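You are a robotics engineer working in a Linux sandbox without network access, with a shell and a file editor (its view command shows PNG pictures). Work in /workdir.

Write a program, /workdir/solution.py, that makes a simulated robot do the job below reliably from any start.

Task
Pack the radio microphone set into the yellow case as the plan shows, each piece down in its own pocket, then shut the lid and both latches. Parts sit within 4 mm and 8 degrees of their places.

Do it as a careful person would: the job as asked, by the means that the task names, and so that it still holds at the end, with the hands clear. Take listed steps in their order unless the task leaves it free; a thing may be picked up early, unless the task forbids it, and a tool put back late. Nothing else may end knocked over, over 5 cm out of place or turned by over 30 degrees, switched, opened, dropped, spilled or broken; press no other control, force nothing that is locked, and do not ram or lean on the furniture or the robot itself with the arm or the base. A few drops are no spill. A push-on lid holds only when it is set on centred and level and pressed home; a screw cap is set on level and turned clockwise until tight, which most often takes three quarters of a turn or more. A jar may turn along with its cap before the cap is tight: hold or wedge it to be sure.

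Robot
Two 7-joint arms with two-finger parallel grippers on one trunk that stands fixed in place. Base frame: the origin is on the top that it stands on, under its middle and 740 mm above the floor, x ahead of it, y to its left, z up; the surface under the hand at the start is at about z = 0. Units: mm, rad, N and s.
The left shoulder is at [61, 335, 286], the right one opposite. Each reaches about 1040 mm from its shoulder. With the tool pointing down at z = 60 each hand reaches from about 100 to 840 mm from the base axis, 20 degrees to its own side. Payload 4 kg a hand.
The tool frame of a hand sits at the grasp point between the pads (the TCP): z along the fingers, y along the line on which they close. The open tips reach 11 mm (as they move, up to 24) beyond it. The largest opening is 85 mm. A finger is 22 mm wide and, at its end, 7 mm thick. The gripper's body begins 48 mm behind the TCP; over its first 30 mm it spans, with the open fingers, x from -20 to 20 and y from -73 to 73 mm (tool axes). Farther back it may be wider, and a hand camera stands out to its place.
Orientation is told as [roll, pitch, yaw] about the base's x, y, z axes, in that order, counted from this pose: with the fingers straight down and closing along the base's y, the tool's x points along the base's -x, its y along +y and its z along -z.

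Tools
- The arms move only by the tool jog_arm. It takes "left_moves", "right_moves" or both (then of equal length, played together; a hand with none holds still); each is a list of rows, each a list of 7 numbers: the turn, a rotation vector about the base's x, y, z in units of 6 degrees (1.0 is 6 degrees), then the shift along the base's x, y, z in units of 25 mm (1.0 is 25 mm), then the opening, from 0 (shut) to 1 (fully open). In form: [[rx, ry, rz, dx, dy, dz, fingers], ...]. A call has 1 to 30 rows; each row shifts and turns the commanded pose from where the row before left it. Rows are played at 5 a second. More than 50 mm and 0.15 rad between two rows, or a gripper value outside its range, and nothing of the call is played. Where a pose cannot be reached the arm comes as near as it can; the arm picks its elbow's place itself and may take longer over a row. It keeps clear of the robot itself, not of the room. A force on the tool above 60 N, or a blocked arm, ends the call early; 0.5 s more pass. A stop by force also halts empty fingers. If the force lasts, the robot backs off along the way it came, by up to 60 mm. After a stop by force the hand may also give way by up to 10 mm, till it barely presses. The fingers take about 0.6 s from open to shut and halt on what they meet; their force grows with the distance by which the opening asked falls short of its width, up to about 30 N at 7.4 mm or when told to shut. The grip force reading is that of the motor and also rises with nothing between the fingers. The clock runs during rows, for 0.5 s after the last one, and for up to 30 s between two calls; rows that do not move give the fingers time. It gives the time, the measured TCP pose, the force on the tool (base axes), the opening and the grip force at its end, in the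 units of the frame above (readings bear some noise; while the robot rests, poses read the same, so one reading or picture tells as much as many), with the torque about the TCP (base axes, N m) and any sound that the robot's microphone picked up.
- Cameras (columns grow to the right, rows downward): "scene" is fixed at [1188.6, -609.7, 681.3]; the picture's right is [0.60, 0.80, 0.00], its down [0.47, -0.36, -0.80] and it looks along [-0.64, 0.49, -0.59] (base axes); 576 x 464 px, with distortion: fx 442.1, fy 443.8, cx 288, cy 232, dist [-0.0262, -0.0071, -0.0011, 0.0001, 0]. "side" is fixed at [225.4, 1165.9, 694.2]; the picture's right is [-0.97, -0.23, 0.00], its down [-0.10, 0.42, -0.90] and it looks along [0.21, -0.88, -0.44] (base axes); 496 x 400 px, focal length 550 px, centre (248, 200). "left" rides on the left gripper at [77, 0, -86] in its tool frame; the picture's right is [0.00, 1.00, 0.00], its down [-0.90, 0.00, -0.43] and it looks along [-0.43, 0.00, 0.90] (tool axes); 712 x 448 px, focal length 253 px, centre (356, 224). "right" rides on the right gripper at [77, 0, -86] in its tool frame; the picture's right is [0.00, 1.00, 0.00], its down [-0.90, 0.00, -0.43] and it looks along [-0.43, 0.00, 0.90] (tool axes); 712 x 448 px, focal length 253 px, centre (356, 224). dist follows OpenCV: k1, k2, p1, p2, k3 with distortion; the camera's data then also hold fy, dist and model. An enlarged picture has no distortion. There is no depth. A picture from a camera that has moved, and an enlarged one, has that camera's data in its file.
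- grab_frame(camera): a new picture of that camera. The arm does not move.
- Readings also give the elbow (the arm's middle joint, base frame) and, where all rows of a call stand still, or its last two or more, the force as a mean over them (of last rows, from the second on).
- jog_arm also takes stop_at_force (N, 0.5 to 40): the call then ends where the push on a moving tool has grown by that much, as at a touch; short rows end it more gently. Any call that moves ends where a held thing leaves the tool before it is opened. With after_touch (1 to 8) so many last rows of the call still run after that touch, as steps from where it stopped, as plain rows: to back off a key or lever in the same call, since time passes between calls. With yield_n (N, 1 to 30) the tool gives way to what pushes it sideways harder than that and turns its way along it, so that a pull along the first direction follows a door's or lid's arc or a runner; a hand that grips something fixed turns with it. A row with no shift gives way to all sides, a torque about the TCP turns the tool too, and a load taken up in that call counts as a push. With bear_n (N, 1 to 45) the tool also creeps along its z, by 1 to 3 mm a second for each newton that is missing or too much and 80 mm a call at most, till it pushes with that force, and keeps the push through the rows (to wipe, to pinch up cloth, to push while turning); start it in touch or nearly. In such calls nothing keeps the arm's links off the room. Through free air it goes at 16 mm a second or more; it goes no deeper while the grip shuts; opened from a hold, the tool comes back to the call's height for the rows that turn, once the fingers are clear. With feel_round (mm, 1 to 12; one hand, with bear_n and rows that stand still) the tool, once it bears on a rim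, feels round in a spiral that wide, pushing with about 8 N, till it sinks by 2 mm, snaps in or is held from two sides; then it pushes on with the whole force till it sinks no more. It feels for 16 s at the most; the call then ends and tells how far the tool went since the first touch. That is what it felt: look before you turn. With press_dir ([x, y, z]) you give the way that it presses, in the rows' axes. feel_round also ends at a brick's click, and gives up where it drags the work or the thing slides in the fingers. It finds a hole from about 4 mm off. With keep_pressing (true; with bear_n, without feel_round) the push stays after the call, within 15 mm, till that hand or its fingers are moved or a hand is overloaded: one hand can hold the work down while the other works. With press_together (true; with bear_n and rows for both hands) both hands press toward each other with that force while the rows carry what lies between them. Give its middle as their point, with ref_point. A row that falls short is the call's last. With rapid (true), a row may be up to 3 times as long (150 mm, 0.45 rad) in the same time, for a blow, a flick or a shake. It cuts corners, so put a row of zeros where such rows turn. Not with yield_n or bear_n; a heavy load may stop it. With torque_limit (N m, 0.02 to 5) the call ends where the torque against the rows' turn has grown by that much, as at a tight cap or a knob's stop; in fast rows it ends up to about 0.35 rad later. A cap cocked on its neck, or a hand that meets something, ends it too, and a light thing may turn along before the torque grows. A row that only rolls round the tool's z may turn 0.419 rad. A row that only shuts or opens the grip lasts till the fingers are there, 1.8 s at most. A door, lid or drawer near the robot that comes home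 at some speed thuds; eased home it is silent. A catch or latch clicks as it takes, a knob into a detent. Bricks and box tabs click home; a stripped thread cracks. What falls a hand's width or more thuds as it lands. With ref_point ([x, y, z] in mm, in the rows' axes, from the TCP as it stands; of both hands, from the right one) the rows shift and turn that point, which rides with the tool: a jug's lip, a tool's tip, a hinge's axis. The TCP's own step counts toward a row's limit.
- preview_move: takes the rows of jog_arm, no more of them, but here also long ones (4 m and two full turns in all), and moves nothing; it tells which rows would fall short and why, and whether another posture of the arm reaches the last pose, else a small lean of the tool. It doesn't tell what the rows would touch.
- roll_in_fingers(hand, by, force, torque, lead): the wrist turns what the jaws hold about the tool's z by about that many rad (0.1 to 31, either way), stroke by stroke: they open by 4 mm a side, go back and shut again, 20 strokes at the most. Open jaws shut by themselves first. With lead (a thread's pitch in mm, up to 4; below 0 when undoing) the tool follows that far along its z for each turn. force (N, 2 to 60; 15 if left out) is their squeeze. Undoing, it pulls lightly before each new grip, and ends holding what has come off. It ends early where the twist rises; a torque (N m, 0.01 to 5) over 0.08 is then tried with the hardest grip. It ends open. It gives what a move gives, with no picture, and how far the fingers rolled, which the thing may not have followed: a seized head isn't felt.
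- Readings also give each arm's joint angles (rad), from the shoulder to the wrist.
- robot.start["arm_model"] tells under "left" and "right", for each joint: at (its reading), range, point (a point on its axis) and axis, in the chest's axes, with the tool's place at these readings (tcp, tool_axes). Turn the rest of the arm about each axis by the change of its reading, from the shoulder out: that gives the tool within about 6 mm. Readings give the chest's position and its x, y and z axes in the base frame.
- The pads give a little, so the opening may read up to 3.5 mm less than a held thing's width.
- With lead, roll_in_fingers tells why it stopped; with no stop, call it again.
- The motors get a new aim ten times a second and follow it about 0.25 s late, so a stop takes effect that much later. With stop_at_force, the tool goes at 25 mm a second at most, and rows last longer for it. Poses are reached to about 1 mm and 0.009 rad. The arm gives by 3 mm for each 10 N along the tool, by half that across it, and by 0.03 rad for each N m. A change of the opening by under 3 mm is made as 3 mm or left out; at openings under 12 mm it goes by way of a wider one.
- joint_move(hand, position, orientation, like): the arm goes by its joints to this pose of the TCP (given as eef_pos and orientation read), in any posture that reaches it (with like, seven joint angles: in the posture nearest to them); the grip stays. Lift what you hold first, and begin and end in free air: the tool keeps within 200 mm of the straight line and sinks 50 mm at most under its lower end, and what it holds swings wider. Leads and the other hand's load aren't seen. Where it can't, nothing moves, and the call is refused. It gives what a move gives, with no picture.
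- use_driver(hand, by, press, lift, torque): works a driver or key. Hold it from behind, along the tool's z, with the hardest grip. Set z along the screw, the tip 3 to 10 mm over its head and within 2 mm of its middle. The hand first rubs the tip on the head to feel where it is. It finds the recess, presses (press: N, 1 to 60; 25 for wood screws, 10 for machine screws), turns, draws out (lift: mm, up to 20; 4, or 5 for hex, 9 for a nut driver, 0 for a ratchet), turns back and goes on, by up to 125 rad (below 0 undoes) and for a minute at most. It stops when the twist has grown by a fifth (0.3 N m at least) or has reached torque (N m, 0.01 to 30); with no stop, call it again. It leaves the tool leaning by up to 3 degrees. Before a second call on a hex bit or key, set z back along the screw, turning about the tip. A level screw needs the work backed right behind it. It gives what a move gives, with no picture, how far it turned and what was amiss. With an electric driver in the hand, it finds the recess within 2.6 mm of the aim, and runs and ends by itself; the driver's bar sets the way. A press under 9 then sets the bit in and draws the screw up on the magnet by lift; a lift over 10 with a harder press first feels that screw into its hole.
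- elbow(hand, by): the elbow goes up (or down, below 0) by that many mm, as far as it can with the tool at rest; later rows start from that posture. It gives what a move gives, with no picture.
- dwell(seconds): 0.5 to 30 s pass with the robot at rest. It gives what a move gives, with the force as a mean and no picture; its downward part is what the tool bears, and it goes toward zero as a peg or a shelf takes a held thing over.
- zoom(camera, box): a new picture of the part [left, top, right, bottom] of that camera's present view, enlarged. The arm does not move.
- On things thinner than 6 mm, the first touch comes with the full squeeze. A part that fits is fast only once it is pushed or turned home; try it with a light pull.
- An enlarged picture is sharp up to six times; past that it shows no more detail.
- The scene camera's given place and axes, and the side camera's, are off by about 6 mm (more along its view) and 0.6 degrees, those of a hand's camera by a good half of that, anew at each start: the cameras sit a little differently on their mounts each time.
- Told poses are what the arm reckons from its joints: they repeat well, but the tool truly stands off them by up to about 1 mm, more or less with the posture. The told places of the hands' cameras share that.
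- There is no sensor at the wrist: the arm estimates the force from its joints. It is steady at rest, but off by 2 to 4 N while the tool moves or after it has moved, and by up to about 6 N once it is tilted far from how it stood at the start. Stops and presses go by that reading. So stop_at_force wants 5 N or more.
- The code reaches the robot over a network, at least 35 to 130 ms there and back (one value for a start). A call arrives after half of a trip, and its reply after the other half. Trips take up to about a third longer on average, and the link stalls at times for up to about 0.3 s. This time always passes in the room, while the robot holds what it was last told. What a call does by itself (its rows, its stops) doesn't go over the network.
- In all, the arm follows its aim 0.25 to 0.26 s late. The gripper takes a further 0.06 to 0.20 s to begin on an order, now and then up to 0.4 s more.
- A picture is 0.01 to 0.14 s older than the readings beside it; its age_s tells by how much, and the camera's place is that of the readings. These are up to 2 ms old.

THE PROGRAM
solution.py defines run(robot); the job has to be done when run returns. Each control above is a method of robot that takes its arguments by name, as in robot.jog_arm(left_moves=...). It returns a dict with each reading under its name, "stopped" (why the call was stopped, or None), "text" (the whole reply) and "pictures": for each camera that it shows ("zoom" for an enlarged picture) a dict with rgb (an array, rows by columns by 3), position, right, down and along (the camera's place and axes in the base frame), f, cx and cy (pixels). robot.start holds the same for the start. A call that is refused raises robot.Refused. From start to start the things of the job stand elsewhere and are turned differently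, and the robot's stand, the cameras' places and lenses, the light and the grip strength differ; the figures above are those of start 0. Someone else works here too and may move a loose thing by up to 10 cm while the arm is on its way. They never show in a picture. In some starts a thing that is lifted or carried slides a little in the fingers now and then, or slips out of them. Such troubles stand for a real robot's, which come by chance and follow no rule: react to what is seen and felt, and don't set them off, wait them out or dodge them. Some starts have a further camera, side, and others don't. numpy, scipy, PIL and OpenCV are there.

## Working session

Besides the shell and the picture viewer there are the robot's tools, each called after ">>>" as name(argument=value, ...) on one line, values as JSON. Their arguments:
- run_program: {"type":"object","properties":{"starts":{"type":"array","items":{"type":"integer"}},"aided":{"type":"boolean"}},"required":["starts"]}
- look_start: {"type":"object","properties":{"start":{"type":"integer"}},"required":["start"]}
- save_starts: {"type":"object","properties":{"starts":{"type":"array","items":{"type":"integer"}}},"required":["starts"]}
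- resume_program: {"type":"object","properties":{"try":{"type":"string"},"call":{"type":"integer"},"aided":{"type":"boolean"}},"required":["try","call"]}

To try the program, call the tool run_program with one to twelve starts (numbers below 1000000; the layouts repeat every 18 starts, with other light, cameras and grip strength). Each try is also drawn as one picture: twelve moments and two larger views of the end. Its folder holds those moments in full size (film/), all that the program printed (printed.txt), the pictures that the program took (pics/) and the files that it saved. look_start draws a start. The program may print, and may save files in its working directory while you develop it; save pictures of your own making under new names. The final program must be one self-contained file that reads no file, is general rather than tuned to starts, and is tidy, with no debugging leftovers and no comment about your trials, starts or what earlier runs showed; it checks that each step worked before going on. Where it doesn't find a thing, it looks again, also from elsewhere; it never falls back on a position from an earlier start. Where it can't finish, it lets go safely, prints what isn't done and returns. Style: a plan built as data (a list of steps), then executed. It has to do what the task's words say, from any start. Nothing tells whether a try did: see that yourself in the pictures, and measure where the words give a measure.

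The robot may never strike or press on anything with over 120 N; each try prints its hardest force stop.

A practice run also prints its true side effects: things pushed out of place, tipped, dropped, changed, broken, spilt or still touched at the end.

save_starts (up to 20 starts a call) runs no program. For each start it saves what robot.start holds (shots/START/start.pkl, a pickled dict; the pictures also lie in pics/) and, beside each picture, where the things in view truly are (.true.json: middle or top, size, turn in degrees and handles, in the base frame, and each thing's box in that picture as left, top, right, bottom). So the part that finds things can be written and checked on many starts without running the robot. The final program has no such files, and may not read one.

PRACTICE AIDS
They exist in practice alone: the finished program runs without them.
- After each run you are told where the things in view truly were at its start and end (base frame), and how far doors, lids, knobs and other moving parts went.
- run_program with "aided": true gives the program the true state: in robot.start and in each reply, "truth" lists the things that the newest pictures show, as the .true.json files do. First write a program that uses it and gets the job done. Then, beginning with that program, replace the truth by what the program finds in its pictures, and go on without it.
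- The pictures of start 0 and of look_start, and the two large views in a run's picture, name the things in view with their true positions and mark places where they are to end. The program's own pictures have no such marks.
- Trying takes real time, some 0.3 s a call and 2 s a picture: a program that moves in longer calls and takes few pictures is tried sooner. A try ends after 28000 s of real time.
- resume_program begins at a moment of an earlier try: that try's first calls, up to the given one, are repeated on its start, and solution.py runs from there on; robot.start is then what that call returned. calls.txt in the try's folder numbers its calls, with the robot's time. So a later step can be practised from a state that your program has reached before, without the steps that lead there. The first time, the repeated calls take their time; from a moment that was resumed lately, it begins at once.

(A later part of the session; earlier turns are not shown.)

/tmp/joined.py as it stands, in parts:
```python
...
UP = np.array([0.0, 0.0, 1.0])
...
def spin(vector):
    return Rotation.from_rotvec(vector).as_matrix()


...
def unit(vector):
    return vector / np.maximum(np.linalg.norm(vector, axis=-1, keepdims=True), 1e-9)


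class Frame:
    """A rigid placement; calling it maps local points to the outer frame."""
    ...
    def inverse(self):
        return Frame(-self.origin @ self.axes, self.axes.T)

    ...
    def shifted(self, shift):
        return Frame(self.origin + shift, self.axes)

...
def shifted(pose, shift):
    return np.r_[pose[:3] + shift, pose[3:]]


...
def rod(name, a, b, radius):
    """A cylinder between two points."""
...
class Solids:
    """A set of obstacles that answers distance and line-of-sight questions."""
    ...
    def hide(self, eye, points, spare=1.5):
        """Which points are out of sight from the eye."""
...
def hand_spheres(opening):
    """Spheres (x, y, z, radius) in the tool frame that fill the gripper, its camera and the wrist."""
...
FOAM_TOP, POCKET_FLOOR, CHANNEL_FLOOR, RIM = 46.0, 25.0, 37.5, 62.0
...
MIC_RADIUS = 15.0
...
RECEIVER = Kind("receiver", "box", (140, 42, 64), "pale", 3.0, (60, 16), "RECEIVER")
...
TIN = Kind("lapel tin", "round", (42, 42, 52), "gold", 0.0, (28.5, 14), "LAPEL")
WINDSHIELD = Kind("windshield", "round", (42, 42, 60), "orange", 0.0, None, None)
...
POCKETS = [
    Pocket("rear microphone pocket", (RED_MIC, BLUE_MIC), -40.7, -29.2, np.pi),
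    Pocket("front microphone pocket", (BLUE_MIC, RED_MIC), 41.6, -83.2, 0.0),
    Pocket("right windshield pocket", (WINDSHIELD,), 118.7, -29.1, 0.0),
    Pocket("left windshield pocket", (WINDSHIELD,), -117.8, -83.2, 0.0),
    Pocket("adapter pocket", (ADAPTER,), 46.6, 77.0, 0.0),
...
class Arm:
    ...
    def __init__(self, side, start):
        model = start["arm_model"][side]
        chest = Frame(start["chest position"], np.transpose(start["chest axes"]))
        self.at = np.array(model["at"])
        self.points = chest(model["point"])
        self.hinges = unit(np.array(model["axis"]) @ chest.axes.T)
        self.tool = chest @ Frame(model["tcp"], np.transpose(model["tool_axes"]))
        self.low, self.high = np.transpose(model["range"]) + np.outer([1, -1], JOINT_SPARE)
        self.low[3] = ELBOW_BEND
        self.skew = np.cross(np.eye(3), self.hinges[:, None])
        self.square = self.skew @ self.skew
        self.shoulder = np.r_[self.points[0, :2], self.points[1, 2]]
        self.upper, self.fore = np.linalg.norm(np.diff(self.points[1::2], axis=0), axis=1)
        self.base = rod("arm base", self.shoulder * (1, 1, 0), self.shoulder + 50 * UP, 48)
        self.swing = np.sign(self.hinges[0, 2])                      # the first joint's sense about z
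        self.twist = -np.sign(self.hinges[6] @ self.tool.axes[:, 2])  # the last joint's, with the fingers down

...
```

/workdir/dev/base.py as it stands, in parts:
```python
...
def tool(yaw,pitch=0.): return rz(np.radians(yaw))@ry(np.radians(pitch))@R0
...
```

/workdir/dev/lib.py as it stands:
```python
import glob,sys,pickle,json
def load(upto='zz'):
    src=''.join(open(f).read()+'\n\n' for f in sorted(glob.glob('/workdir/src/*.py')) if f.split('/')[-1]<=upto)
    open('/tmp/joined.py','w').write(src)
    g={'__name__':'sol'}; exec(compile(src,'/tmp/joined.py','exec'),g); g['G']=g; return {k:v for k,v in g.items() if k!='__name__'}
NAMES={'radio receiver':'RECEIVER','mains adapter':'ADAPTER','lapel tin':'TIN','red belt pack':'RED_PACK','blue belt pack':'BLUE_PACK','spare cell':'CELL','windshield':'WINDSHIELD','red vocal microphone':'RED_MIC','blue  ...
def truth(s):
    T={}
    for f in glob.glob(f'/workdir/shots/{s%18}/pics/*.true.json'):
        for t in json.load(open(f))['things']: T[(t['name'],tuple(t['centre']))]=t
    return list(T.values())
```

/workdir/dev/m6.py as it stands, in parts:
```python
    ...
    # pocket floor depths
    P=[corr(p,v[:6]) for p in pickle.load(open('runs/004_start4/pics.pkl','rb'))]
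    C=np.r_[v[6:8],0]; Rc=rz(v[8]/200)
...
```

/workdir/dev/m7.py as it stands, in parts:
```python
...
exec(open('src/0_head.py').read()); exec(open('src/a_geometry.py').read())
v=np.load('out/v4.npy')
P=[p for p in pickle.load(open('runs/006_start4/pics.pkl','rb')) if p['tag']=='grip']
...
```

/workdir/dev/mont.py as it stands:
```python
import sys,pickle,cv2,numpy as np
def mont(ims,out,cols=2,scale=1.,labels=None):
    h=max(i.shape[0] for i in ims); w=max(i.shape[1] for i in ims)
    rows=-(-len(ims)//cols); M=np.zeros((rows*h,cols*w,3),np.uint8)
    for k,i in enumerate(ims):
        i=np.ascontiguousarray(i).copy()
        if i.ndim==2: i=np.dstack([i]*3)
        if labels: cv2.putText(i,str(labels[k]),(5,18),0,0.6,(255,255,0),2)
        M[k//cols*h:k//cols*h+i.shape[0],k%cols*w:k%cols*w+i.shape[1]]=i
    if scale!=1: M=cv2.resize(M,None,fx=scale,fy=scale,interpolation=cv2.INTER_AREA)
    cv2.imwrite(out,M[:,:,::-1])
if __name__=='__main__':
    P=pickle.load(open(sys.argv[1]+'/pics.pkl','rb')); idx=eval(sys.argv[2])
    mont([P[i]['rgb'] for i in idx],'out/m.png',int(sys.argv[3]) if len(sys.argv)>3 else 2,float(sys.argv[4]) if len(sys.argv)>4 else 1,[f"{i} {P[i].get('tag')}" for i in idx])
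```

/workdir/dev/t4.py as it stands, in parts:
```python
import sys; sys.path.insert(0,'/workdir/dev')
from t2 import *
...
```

```bash
cd /workdir && cat > src/e_pictures.py <<'E'
# ---------------------------------------------------------------- pictures and edge fitting

HUES = {"red": (1, 13), "orange": (27, 9), "gold": (42, 12), "yellow": (51, 9), "green": (130, 32), "blue": (219, 20)}
STRONG_EDGE = {"light": 0.22, "tint": 0.3}      # the step across an edge that counts in full


class Picture:
    """A picture with its camera; a hand's picture also knows where the fingers hide the view."""

    def __init__(self, shot, mount=None, tool=None, opening=None):
        self.rgb = shot["rgb"]
        self.told = Frame(shot["position"], np.c_[shot["right"], shot["down"], shot["along"]])
        self.mount, self.tool, self.opening = mount or Frame(), tool, opening
        self.focal = np.array([shot["f"], shot.get("fy") or shot["f"]], float)
        self.centre = np.array([shot["cx"], shot["cy"]], float) - 0.5
        self.distortion = shot.get("dist")
        self.size = np.array(self.rgb.shape[1::-1])
        self.cache = {}

    @property
    def camera(self):
        return self.told @ self.mount

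    def pixels(self, seen):
        """Pixel positions of points in the camera's frame."""
        flat = np.clip(seen[..., :2] / np.maximum(seen[..., 2:], 1e-3), -20, 20)
        if self.distortion is not None:
            square = np.minimum((flat ** 2).sum(-1, keepdims=True), 2)
            flat = flat * (1 + self.distortion[0] * square + self.distortion[1] * square ** 2)
        return flat * self.focal + self.centre

    def project(self, points):
        return self.pixels(self.camera.local(points))

    def on_level(self, pixels, height):
        """Where the rays through pixels meet a level plane."""
        camera = self.camera
        rays = np.c_[(np.atleast_2d(pixels) - self.centre) / self.focal, np.ones(len(np.atleast_2d(pixels)))] @ camera.axes.T
        return camera.origin + rays * (height - camera.origin[2]) / np.minimum(rays[:, 2:], -1e-3)

    def scale(self, point):
        """Pixels for each millimetre at a point."""
        return self.focal[0] / max(self.camera.local(point)[2], 20)

    def open_view(self):
        """1 where the picture shows the room, 0 at its border and where the hand is in the way."""
        if "open" not in self.cache:
            mask = np.zeros(self.rgb.shape[:2], np.uint8)
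            mask[2:-2, 2:-2] = 1
            if self.tool is not None:
                spheres = hand_spheres(self.opening)
                seen = self.camera.local(self.tool(spheres[:, :3]))
                ring = np.array([(np.cos(a), np.sin(a), 0) for a in np.arange(10) * np.pi / 5])
                for centre, radius in zip(seen, spheres[:, 3] + 2.2):
                    if centre[2] > radius + 5:
                        edge = centre + radius * ring @ rod("", (0, 0, 0), centre, 1).frame.axes.T
                        cv2.fillConvexPoly(mask, np.round(self.pixels(edge)).astype(np.int32), 0)
            self.cache["open"] = mask.astype(np.float32)
        return self.cache["open"]

    def colours(self):
        """The picture from 0 to 1, with the cast of the light taken out."""
        if "colours" not in self.cache:
            rgb = cv2.GaussianBlur(self.rgb.astype(np.float32) / 255, (0, 0), 0.7)
            some = rgb[::4, ::4].reshape(-1, 3)
            some = some[(some.max(1) > 0.2) & (some.max(1) < 0.95) & (some.min(1) > 0.68 * some.max(1))]
            cast = np.median(some / some.mean(1, keepdims=True), axis=0) if len(some) > 300 else np.ones(3, np.float32)
            self.cache["colours"] = rgb / cast
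        return self.cache["colours"]

    def channel(self, name):
        """The log of the brightness ("light"), or how strongly each pixel has one of HUES (0 to 1)."""
        if name not in self.cache:
            rgb = self.colours()
            if name == "light":
                self.cache[name] = np.log(rgb.mean(2) + 0.05)
            else:
                if "hsv" not in self.cache:
                    self.cache["hsv"] = cv2.split(cv2.cvtColor(rgb, cv2.COLOR_RGB2HSV))
                hue, saturation, value = self.cache["hsv"]
                middle, spread = HUES[name]
                vivid = np.clip((saturation * value / (value + 0.04) - 0.12) / 0.45, 0, 1)
                self.cache[name] = vivid * np.exp(-0.5 * (((hue - middle + 180) % 360 - 180) / spread) ** 4)
        return self.cache[name]

    def slopes(self, name, blur):
        """A channel's gradient, scaled so that a strong edge gives 1 at any blur."""
        key = (name, round(blur, 1))
        if key not in self.cache:
            smooth = cv2.GaussianBlur(self.channel(name), (0, 0), blur)
            gain = np.float32(2.5 * np.hypot(blur, 1.1) / STRONG_EDGE.get(name, STRONG_EDGE["tint"]))
            self.cache[key] = np.dstack(np.gradient(smooth)[::-1]) * gain
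        return self.cache[key]


def sample(image, pixels):
    """An image's values at pixel positions of any shape; 0 outside."""
    flat = pixels.reshape(-1, 2).astype(np.float32)
    padded = np.resize(flat, (-(-len(flat) // 256), 256, 2))
    values = cv2.remap(image, padded, None, cv2.INTER_LINEAR).reshape(-1, *image.shape[2:])
    return values[:len(flat)].reshape(*pixels.shape[:-1], *image.shape[2:])


# Points on an edge of a thing, the edge's direction, a direction to its outer side, the channel that shows it,
# and whether that channel is higher inside (1), lower inside (-1) or either (0).
Edge = namedtuple("Edge", "points along outward channel sense")
# A thing in a picture: edges(eye) lists its edges as seen from a point in its frame, and place(change) is its
# frame in the camera's after a change of the fitted values.
Sight = namedtuple("Sight", "picture edges place blockers")
Fit = namedtuple("Fit", "change support count")


def traced(picture, edges, frame, blockers):
    """Those points of edges that are in view, with their pixels and outward normals; frame is in the camera's."""
    for edge in edges:
        seen = frame(edge.points)
        pixels = picture.pixels(seen)
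        normals = unit(picture.pixels(frame(edge.points + edge.along)) - pixels)[:, ::-1] * (1, -1)
        normals *= np.sign(((picture.pixels(frame(edge.points + edge.outward)) - pixels) * normals).sum(1, keepdims=True))
        shown = (seen[:, 2] > 15) & (sample(picture.open_view(), pixels) > 0.99)
        if blockers is not None and shown.any():
            shown[shown] = ~blockers.hide(picture.camera.origin, picture.camera(seen[shown]))
        if shown.any():
            yield edge, edge.points[shown], pixels[shown], normals[shown]


def response(picture, edge, pixels, normals, blur):
    """How well the picture shows an edge at these pixels."""
    fall = -(sample(picture.slopes(edge.channel, blur), pixels) * normals).sum(-1)
    return fall * edge.sense if edge.sense else np.abs(fall)


def search(picture, edges, frames, reach, step, blockers=None):
    """(score, frame) for the level shift of each frame that best lays a thing's edges on the picture's."""
    offsets = np.arange(-reach, reach + 1e-6, step)
    shifts = np.array([(x, y, 0) for x in offsets for y in offsets])
    camera, found = picture.camera, []
    blur = np.clip(0.5 * step * picture.scale(frames[0].origin), 1, 8)
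    for frame in frames:
        total, count = np.zeros(len(shifts)), 0
        local = camera.inverse() @ frame
        for edge, points, _, normals in traced(picture, edges(frame.local(camera.origin)), local, blockers):
            pixels = picture.pixels(local(points) + (shifts @ camera.axes)[:, None])
            total += np.tanh(np.maximum(response(picture, edge, pixels, normals, blur), 0)).sum(1)
            count += len(points)
        best = np.argmax(total)
        found.append((total[best] / (count + 8), frame.shifted(shifts[best])))
    return sorted(found, key=lambda pair: -pair[0])


def edge_offsets(picture, edge, pixels, normals, reach):
    """How far along its normal each point finds its edge, and how clearly."""
    steps = np.arange(-reach - 1.5, reach + 1.51, 0.5)
    line = pixels[:, None] + steps[:, None] * normals[:, None]
    sideways = 1.5 * normals[:, None, ::-1] * (1, -1)
    strength = sum(response(picture, edge, line + side * sideways, normals[:, None], 0.7) for side in (-1, 0, 1)) / 3
    peaks = (strength >= np.roll(strength, 1, 1)) & (strength > np.roll(strength, -1, 1)) & (np.abs(steps) <= reach)
    merit = np.where(peaks, np.sqrt(np.maximum(strength, 0)) * np.exp(-0.5 * (steps / reach) ** 2), 0)
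    best, rows = np.argmax(merit, axis=1), np.arange(len(pixels))
    clear = np.where(merit[rows, best] > 0, np.clip(strength[rows, best], 0, 1), 0)
    if edge.channel != "light":
        colours = sum(sample(picture.colours(), line + side * sideways) for side in (-1, 0, 1))
        strength = np.linalg.norm(np.gradient(colours, axis=1), axis=2)
        best = np.argmax(strength * (np.abs(steps - steps[best, None]) <= 2), axis=1)
    best = np.clip(best, 1, len(steps) - 2)
    before, peak, after = (strength[rows, best + i] for i in (-1, 0, 1))
    between_steps = np.clip(0.5 * (after - before) / np.maximum(2 * peak - before - after, 1e-6), -1, 1)
    return steps[best] + 0.5 * between_steps, clear


def fit(sights, spread, reaches=(3.0, 2.0, 1.2, 1.0)):
    """The change, with the given prior spread, that lays edges on their pictures; reaches are in mm."""
    spread = np.array(spread, float)
    change, support, count = np.zeros(len(spread)), 0.0, 0
    for reach in reaches:
        slopes, offsets, weights, tolerances = [], [], [], []
        for picture, edges, place, blockers in sights:
            frame = place(change)
            nudged = [place(change + 1e-3 * step) for step in np.diag(spread)]
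            for edge, points, pixels, normals in traced(picture, edges(frame.inverse().origin), frame, blockers):
                scale = picture.focal[0] / np.median(frame(points)[:, 2])
                width = max(reach * scale, 2.5)
                offset, clear = edge_offsets(picture, edge, pixels, normals, width)
                slopes.append(np.array([((picture.pixels(other(points)) - pixels) * normals).sum(1) * 1e3 for other in nudged]).T)
                offsets.append(offset)
                weights.append(np.where(clear > 0.2, clear, 0))
                tolerances.append(np.full(len(points), max(0.3 * width, 0.9)))
        if not slopes:
            return Fit(change, 0.0, 0)
        slopes, offsets, weights, tolerances = map(np.concatenate, (slopes, offsets, weights, tolerances))
        trust = min(1.0, 40 * len(sights) / len(offsets))
        step = np.zeros(len(spread))
        for _ in range(6):
            left = (offsets - slopes @ step) / tolerances
            weighted = slopes * (trust * weights / tolerances ** 2 / (1 + left ** 2) ** 1.5)[:, None]
            step = np.linalg.solve(weighted.T @ slopes + np.eye(len(spread)), weighted.T @ offsets - change / spread)
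        change = change + step * spread
        count = len(offsets)
        support = np.mean((weights > 0) & (np.abs(offsets - slopes @ step) < 2 * tolerances))
    return Fit(change, support, count)


def nudge(change):
    """A small motion from three shifts and a rotation vector."""
    return Frame(change[:3], spin(change[3:]))


def refine(picture, edges, frame, spread, blockers=None, **options):
    """A thing's frame fitted to one picture, and the fit; spread is about its own axes (shifts, then turns)."""
    local = picture.camera.inverse() @ frame
    found = fit([Sight(picture, edges, lambda change: local @ nudge(change), blockers)], np.maximum(spread, 1e-6), **options)
    return frame @ nudge(found.change), found
E
cat > src/f_outlines.py <<'E'
# ---------------------------------------------------------------- how the things look

def loop_edge(corners, channel, sense, spacing=3.0, trim=1.2):
    """Points along a closed convex loop, clear of the corners of its longer sides."""
    corners = np.array(corners, float)
    points, along = [], []
    for a, b in zip(corners, np.roll(corners, -1, axis=0)):
        length = np.linalg.norm(b - a)
        if length > 1:
            count = max(int((length - 2 * trim) / spacing), 1)
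            points.append(a + np.outer(trim + (np.arange(count) + 0.5) / count * (length - 2 * trim), (b - a) / length))
            along.append(np.tile((b - a) / length, (count, 1)))
    points = np.concatenate(points)
    return Edge(points, np.concatenate(along), unit(points - corners.mean(0)), channel, sense)


def only(edge, keep, **changes):
    return edge._replace(points=edge.points[keep], along=edge.along[keep], outward=edge.outward[keep], **changes)


def silhouette(vertices, eye, channel, sense, spacing=3.0):
    """The outline of a convex body."""
    seen = rod("", eye, vertices.mean(0), 1).frame.axes.T @ (vertices - eye).T
    hull = cv2.convexHull((1000 * seen[:2] / np.maximum(seen[2], 1)).T.astype(np.float32).copy(), returnPoints=False)
    return loop_edge(vertices[hull.ravel()], channel, sense, spacing)


def oblong(x, y, z, length, width):
    return np.array([(x + sx * length / 2, y + sy * width / 2, z) for sx, sy in ((-1, -1), (1, -1), (1, 1), (-1, 1))])


def circle(x, y, z, radius, count=40):
    angles = np.arange(count) * 2 * np.pi / count
    return np.c_[x + radius * np.cos(angles), y + radius * np.sin(angles), np.full(count, z)]


def bevelled(half, bevel):
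    return np.array([np.multiply(signs, half - bevel * (np.arange(3) != axis))
                     for signs in itertools.product((-1, 1), repeat=3) for axis in range(3)])


def lathed(profile):
    """Vertices of a body of revolution from (z, radius) pairs."""
    return np.concatenate([circle(0, 0, z, radius) for z, radius in profile])


WINDSHIELD_SHAPE = lathed([(-30, 18.5), (-27, 21), (12, 21), (17, 20.3), (22, 18.4), (27, 14.5), (30, 10)])
TIN_SHAPE = lathed([(-26, 20.5), (18, 21), (26, 21)])
MIC_BODY = lathed([(-83, MIC_RADIUS), (51, MIC_RADIUS)])[:, [2, 0, 1]]
MIC_RING = np.concatenate([circle(0, 0, x, 24, 6) for x in (51, 63)])[:, [2, 0, 1]]


def mic_edges(kind, eye):
    body = silhouette(MIC_BODY, eye, kind.tint, 1)
    clear = ~Solids([rod("", (51, 0, 0), (63, 0, 0), 21)]).hide(eye, body.points, spare=0.5)
    edges = [only(body, clear & (np.abs(body.along[:, 0]) > 0.9))]
    for x, side in ((-83, -1), (51, 1)):
        rim = loop_edge(circle(0, 0, x, MIC_RADIUS)[:, [2, 0, 1]], kind.tint, 1)
        facing = (unit(eye - rim.points) * rim.outward).sum(1) > 0.25
        if side < 0 or eye[0] < 49:
            edges.append(only(rim._replace(outward=np.tile([side, 0.0, 0.0], (len(rim.points), 1))), facing))
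    if eye[0] > 53:
        ring = loop_edge(MIC_RING[:6], kind.tint, -1, spacing=2.0)
        reach = (ring.points - eye) * ((ring.points[:, 2:] - 12) / (eye[2] - ring.points[:, 2:])) + ring.points
        edges.append(only(ring, (ring.points[:, 2] > 12) & (np.abs(reach[:, 1]) < 9)))
    return edges


def piece_edges(kind):
    """A function that lists a piece's edges as seen from a point in its frame."""
    half = np.array(kind.size) / 2

    def edges(eye):
        if kind.form == "mic":
            return mic_edges(kind, eye)
        if kind is WINDSHIELD:
            return [silhouette(WINDSHIELD_SHAPE, eye, kind.tint, 1)]
        if kind is TIN:
            body = silhouette(TIN_SHAPE, eye, kind.tint, 1)
            out = [only(body, body.points[:, 2] < 14), loop_edge(circle(0, 0, half[2], 21), "light", 0)]
        elif kind.tint == "pale":
            out = [silhouette(bevelled(half, kind.bevel), eye, "light", 0)]
        else:
            out = [silhouette(bevelled(half, kind.bevel), eye, kind.tint, 1)]
        if unit(eye - half * UP)[2] > 0.3:
            if kind.label:
                label = oblong(0, 0, half[2] + 0.2, *kind.label)
                out.append(loop_edge(label, *((kind.tint, -1) if kind.tint in HUES and kind is not TIN else ("light", 1))))
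            if kind is RECEIVER:
                out += [loop_edge(circle(x, 0, half[2] + 0.5, 6, 14), "gold", 1) for x in (-54, 54)]
        return out

    return edges


def pocket_rims(pocket):
    """The upper edge of a pocket, in the case frame."""
    kind, frame = pocket.kinds[0], Frame.flat(pocket.x, pocket.y, pocket.yaw, FOAM_TOP)
    if kind.form == "round":
        return [loop_edge(frame(circle(0, 0, 0, kind.size[0] / 2 + 1.5, 32)), "light", 0)]
    if kind.form == "box":
        return [loop_edge(frame(oblong(0, 0, 0, kind.size[0] + 3, kind.size[1] + 3)), "light", 0, 4.0, 2.5)]
    rims = [loop_edge(frame(oblong(x, 0, 0, length, width)), "light", 0, 5.0, 2.5) for x, length, width in ((-27, 152, 33), (76, 54, 51))]
    return [only(rim, np.abs(frame.local(rim.points)[:, 0] - 49) > 1) for rim in rims]


def joined(edges):
    return Edge(*(np.concatenate([edge[i] for edge in edges]) for i in range(3)), edges[0].channel, edges[0].sense)


def steepness(edge, eye):
    """Above 0 where the inner face of a wall that hangs from an edge shows."""
    inward = np.cross(edge.along, UP)
    inward *= -np.sign((inward * edge.outward).sum(1, keepdims=True))
    return ((eye - edge.points) * inward).sum(1) / np.maximum(eye[2] - edge.points[:, 2], 1)


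def open_case_edges(empty):
    """A function that lists the edges of the open case's tray with these pockets empty."""
    rims = joined([rim for pocket in empty for rim in pocket_rims(pocket)]) if empty else None
    foot = loop_edge(oblong(0, 0, FOAM_TOP, 316, 236), "yellow", -1, 5.0, 6)
    crown = loop_edge(oblong(0, 0, RIM - 1, 316, 236), "yellow", -1, 5.0, 6)

    def edges(eye):
        out = [only(foot, steepness(foot, eye) > 0.03), only(crown, steepness(crown, eye) < -0.03)]
        if rims:
            slope = steepness(rims, eye)
            out += [only(rims, slope > 0.12, sense=-1), only(rims, slope < -0.02, sense=1)]
        return out

    return edges
E
cat > dev/vis.py <<'E'
import sys; sys.path.insert(0,'/workdir/dev')
from lib import *
globals().update(load())
from mont import mont
def pic(p,mount=None):
    return Picture(p,mount,Frame(p['tcp'],p['R']) if 'tcp' in p else None,p.get('opening'))
def overlay(P,edges,frame,blockers=None,im=None,reach=1.0):
    im=P.rgb.copy() if im is None else im; loc=P.camera.inverse()@frame
    for e,pts,px,n in traced(P,edges(loc.inverse().origin),loc,blockers):
        w=max(reach*P.focal[0]/np.median(loc(pts)[:,2]),2.5); o,c=edge_offsets(P,e,px,n,w)
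        for u,oo,cc in zip(px,o,c): cv2.circle(im,tuple(np.round(u*16).astype(int)),20,(0,255,0) if cc>.2 and abs(oo)<max(.6*w,1.8) else (255,0,255),-1,cv2.LINE_AA,4)
    return im
E
cat > dev/v1.py <<'E'
from vis import *
D=pickle.load(open('runs/004_start4/pics.pkl','rb'))
v=np.load('out/v4.npy'); print(v[:10])
case=Frame.flat(v[6],v[7],v[8]/200); mount=Frame(v[:3],spin(v[3:6]/300))
use=[1,2,3,4,5,6,7,9,10,11,12,13,14,15,20,21,22,23,24,25,26,17,31]
Ps=[pic(D[i],mount) for i in use]
E_=open_case_edges(POCKETS)
def sights(E): return [Sight(P,E,(lambda c,P=P:(P.camera@nudge(c[:6])).inverse()@case@nudge(np.r_[c[6:8],0,0,0,c[8]])),None) for P in Ps]
t=time.time(); f=fit(sights(lambda eye:E_(eye)[2:]),[3,3,3,.01,.01,.01,3,3,.02]); print(f,time.time()-t)
c=f.change; case=case@nudge(np.r_[c[6:8],0,0,0,c[8]]); mount=mount@nudge(c[:6]); pickle.dump((case.origin,case.axes,mount.origin,mount.axes),open('out/cal4.pkl','wb'))
R=[]
for P in Ps:
    P.mount=mount; loc=P.camera.inverse()@case; eye=loc.inverse().origin
    for k,e0 in enumerate(E_(eye)):
      for e,pts,px,n in traced(P,[e0],loc,None):
        o,cl=edge_offsets(P,e,px,n,max(4,3*P.scale(case.origin)))
        z=pts[0,2]; Q=case.local(P.on_level(px+o[:,None]*n,z))
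        for p,q,c_ in zip(pts,Q,cl):
            if c_>.4: R.append([k,*p[:2],*q[:2],*eye])
R=np.array(R)
for k in(0,1):
  for ax,sg in((0,1),(0,-1),(1,1),(1,-1)):
    r=R[(R[:,0]==k)&(abs(R[:,1+ax]*sg-(158,118)[ax])<.1)]
    if len(r):
        st=(r[:,1+ax]-r[:,5+ax])*sg/(r[:,7]-50); print(k,ax,sg,len(r),[(round(float(np.median(st[m])),2),round(float(np.median(r[m,3+ax])),2)) for m in [(np.round(st*5)==j) for j in np.unique(np.round(st*5))] if m.sum()>10])
mont([overlay(Ps[i],E_,case) for i in(0,3,7,14)],'out/m.png',2)
E
python3 dev/v1.py
```

```text
[ 3.82539663e+00 -3.46667870e-01 -3.95275606e+00  3.04380328e-01
  1.03223768e+00  2.27848093e+00  3.91000070e+02 -9.40001867e+01
  4.68411456e+02  4.59230612e+01]
Fit(change=array([ 2.17283258e-03,  4.50481298e-01,  1.70696382e-02,  1.21763621e-03,
       -5.01310458e-05,  1.30910384e-03,  2.68371864e-02,  6.19605499e-02,
       -9.28094117e-04]), support=np.float64(0.7923133776792314), count=5412) 0.9093401432037354Traceback (most recent call last):
  File "/workdir/dev/v1.py", line 15, in <module>
    for e,pts,px,n in traced(P,[e0],loc,None):
                      ~~~~~~^^^^^^^^^^^^^^^^^
  File "/tmp/joined.py", line 794, in traced
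    shown = (seen[:, 2] > 15) & (sample(picture.open_view(), pixels) > 0.99)
                                 ~~~~~~^^^^^^^^^^^^^^^^^^^^^^^^^^^^^
  File "/tmp/joined.py", line 774, in sample
    values = cv2.remap(image, padded, None, cv2.INTER_LINEAR).reshape(-1, *image.shape[2:])
             ~~~~~~~~~^^^^^^^^^^^^^^^^^^^^^^^^^^^^^^^^^^^^^^^
cv2.error: OpenCV(4.12.0) /io/opencv/modules/imgproc/src/imgwarp.cpp:1703: error: (-215:Assertion failed) !_map1.empty() in function 'remap'
```

View /workdir/out/m.png

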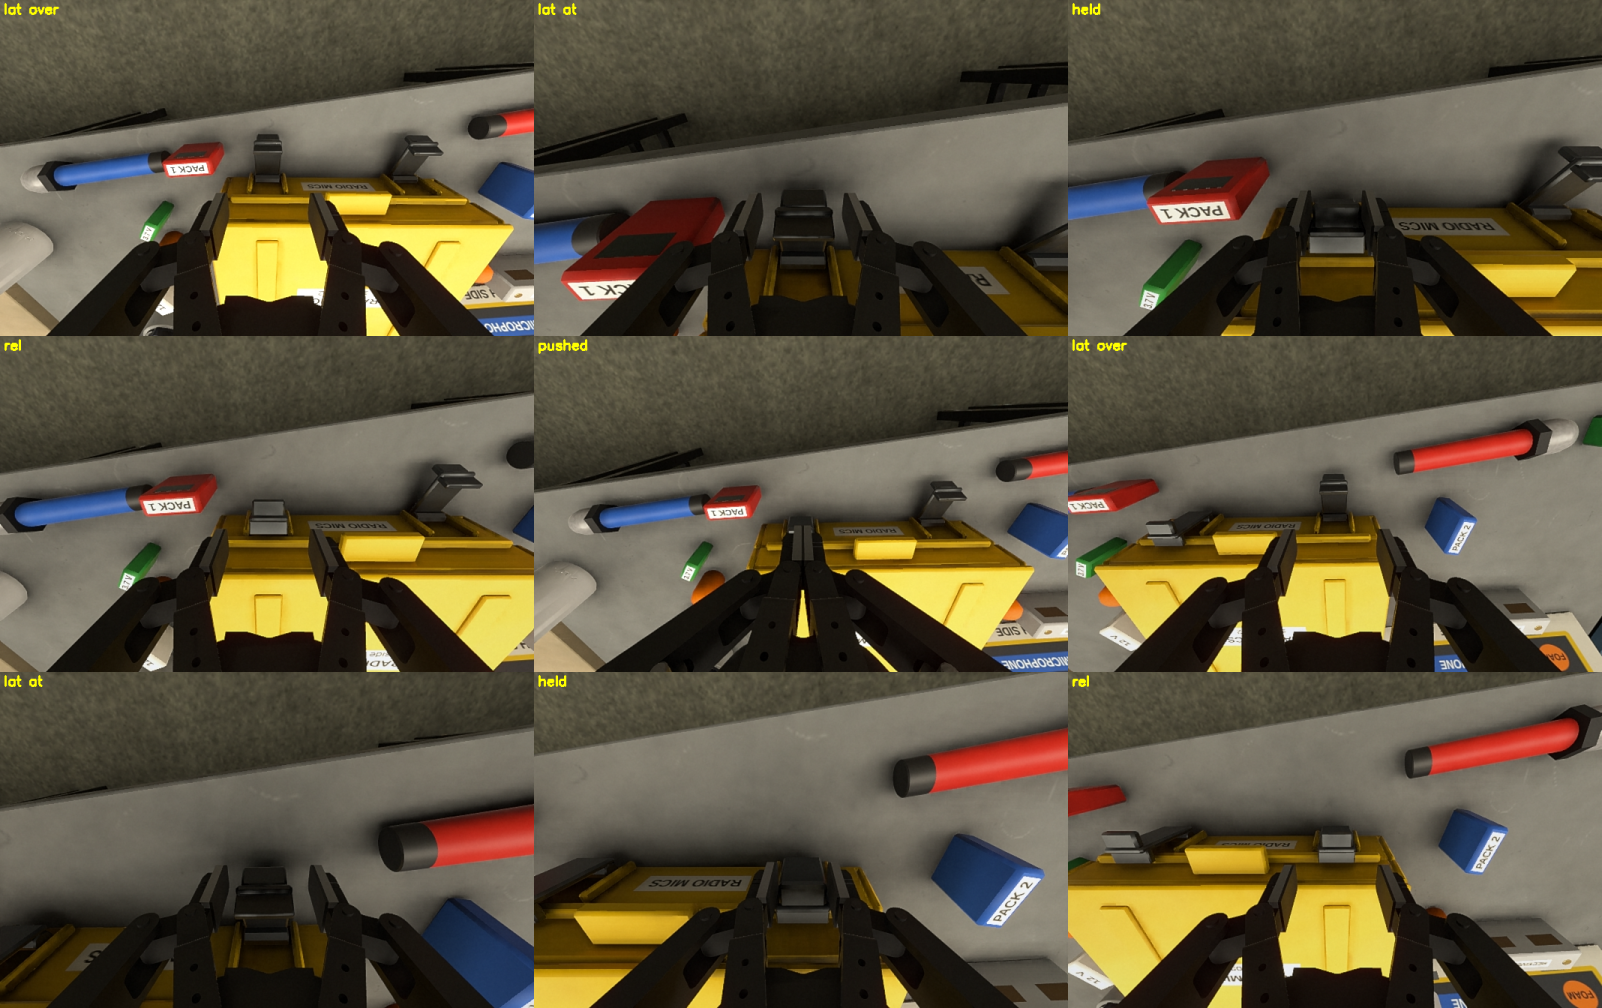

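```bash
cd /workdir && python3 - <<'E'
p='/workdir/src/e_pictures.py'; s=open(p).read()
s=s.replace("padded = np.resize(flat, (-(-len(flat) // 256), 256, 2))","padded = np.resize(flat, (len(flat) // 256 + 1, 256, 2))")
s=s.replace('''    if edge.channel != "light":
        colours = sum(sample(picture.colours(), line + side * sideways) for side in (-1, 0, 1))
        strength = np.linalg.norm(np.gradient(colours, axis=1), axis=2)
        best = np.argmax(strength * (np.abs(steps - steps[best, None]) <= 2), axis=1)
    best = np.clip(best, 1, len(steps) - 2)
''','''    colours = sum(sample(picture.colours(), line + side * sideways) for side in (-1, 0, 1))
    strength = np.linalg.norm(np.gradient(colours, axis=1), axis=2)
    best = np.clip(np.argmax(strength * (np.abs(steps - steps[best, None]) <= 2), axis=1), 1, len(steps) - 2)
''')
open(p,'w').write(s)
E
python3 dev/v1.py
```

```text
[ 3.82539663e+00 -3.46667870e-01 -3.95275606e+00  3.04380328e-01
  1.03223768e+00  2.27848093e+00  3.91000070e+02 -9.40001867e+01
  4.68411456e+02  4.59230612e+01]
Fit(change=array([ 3.49472658e-02,  4.13813656e-01,  2.89697706e-01,  1.31432885e-03,
       -1.27559276e-04,  4.63175379e-04,  5.03849176e-03,  8.10072708e-02,
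       -8.59885355e-05]), support=np.float64(0.7817005545286506), count=5410) 0.9360949993133545
0 0 1 314 [(0.34, 157.62), (0.58, 157.65), (0.78, 157.59)]
0 0 -1 289 [(0.55, -156.74), (0.78, -156.91), (1.33, -157.23)]
0 1 1 381 [(0.44, 118.3), (0.78, 118.51)]
0 1 -1 542 [(0.06, -116.5), (0.38, -116.22), (0.67, -116.68)]
1 0 1 44 [(-0.51, 158.98)]
1 1 1 58 [(-0.06, 117.6)]
```

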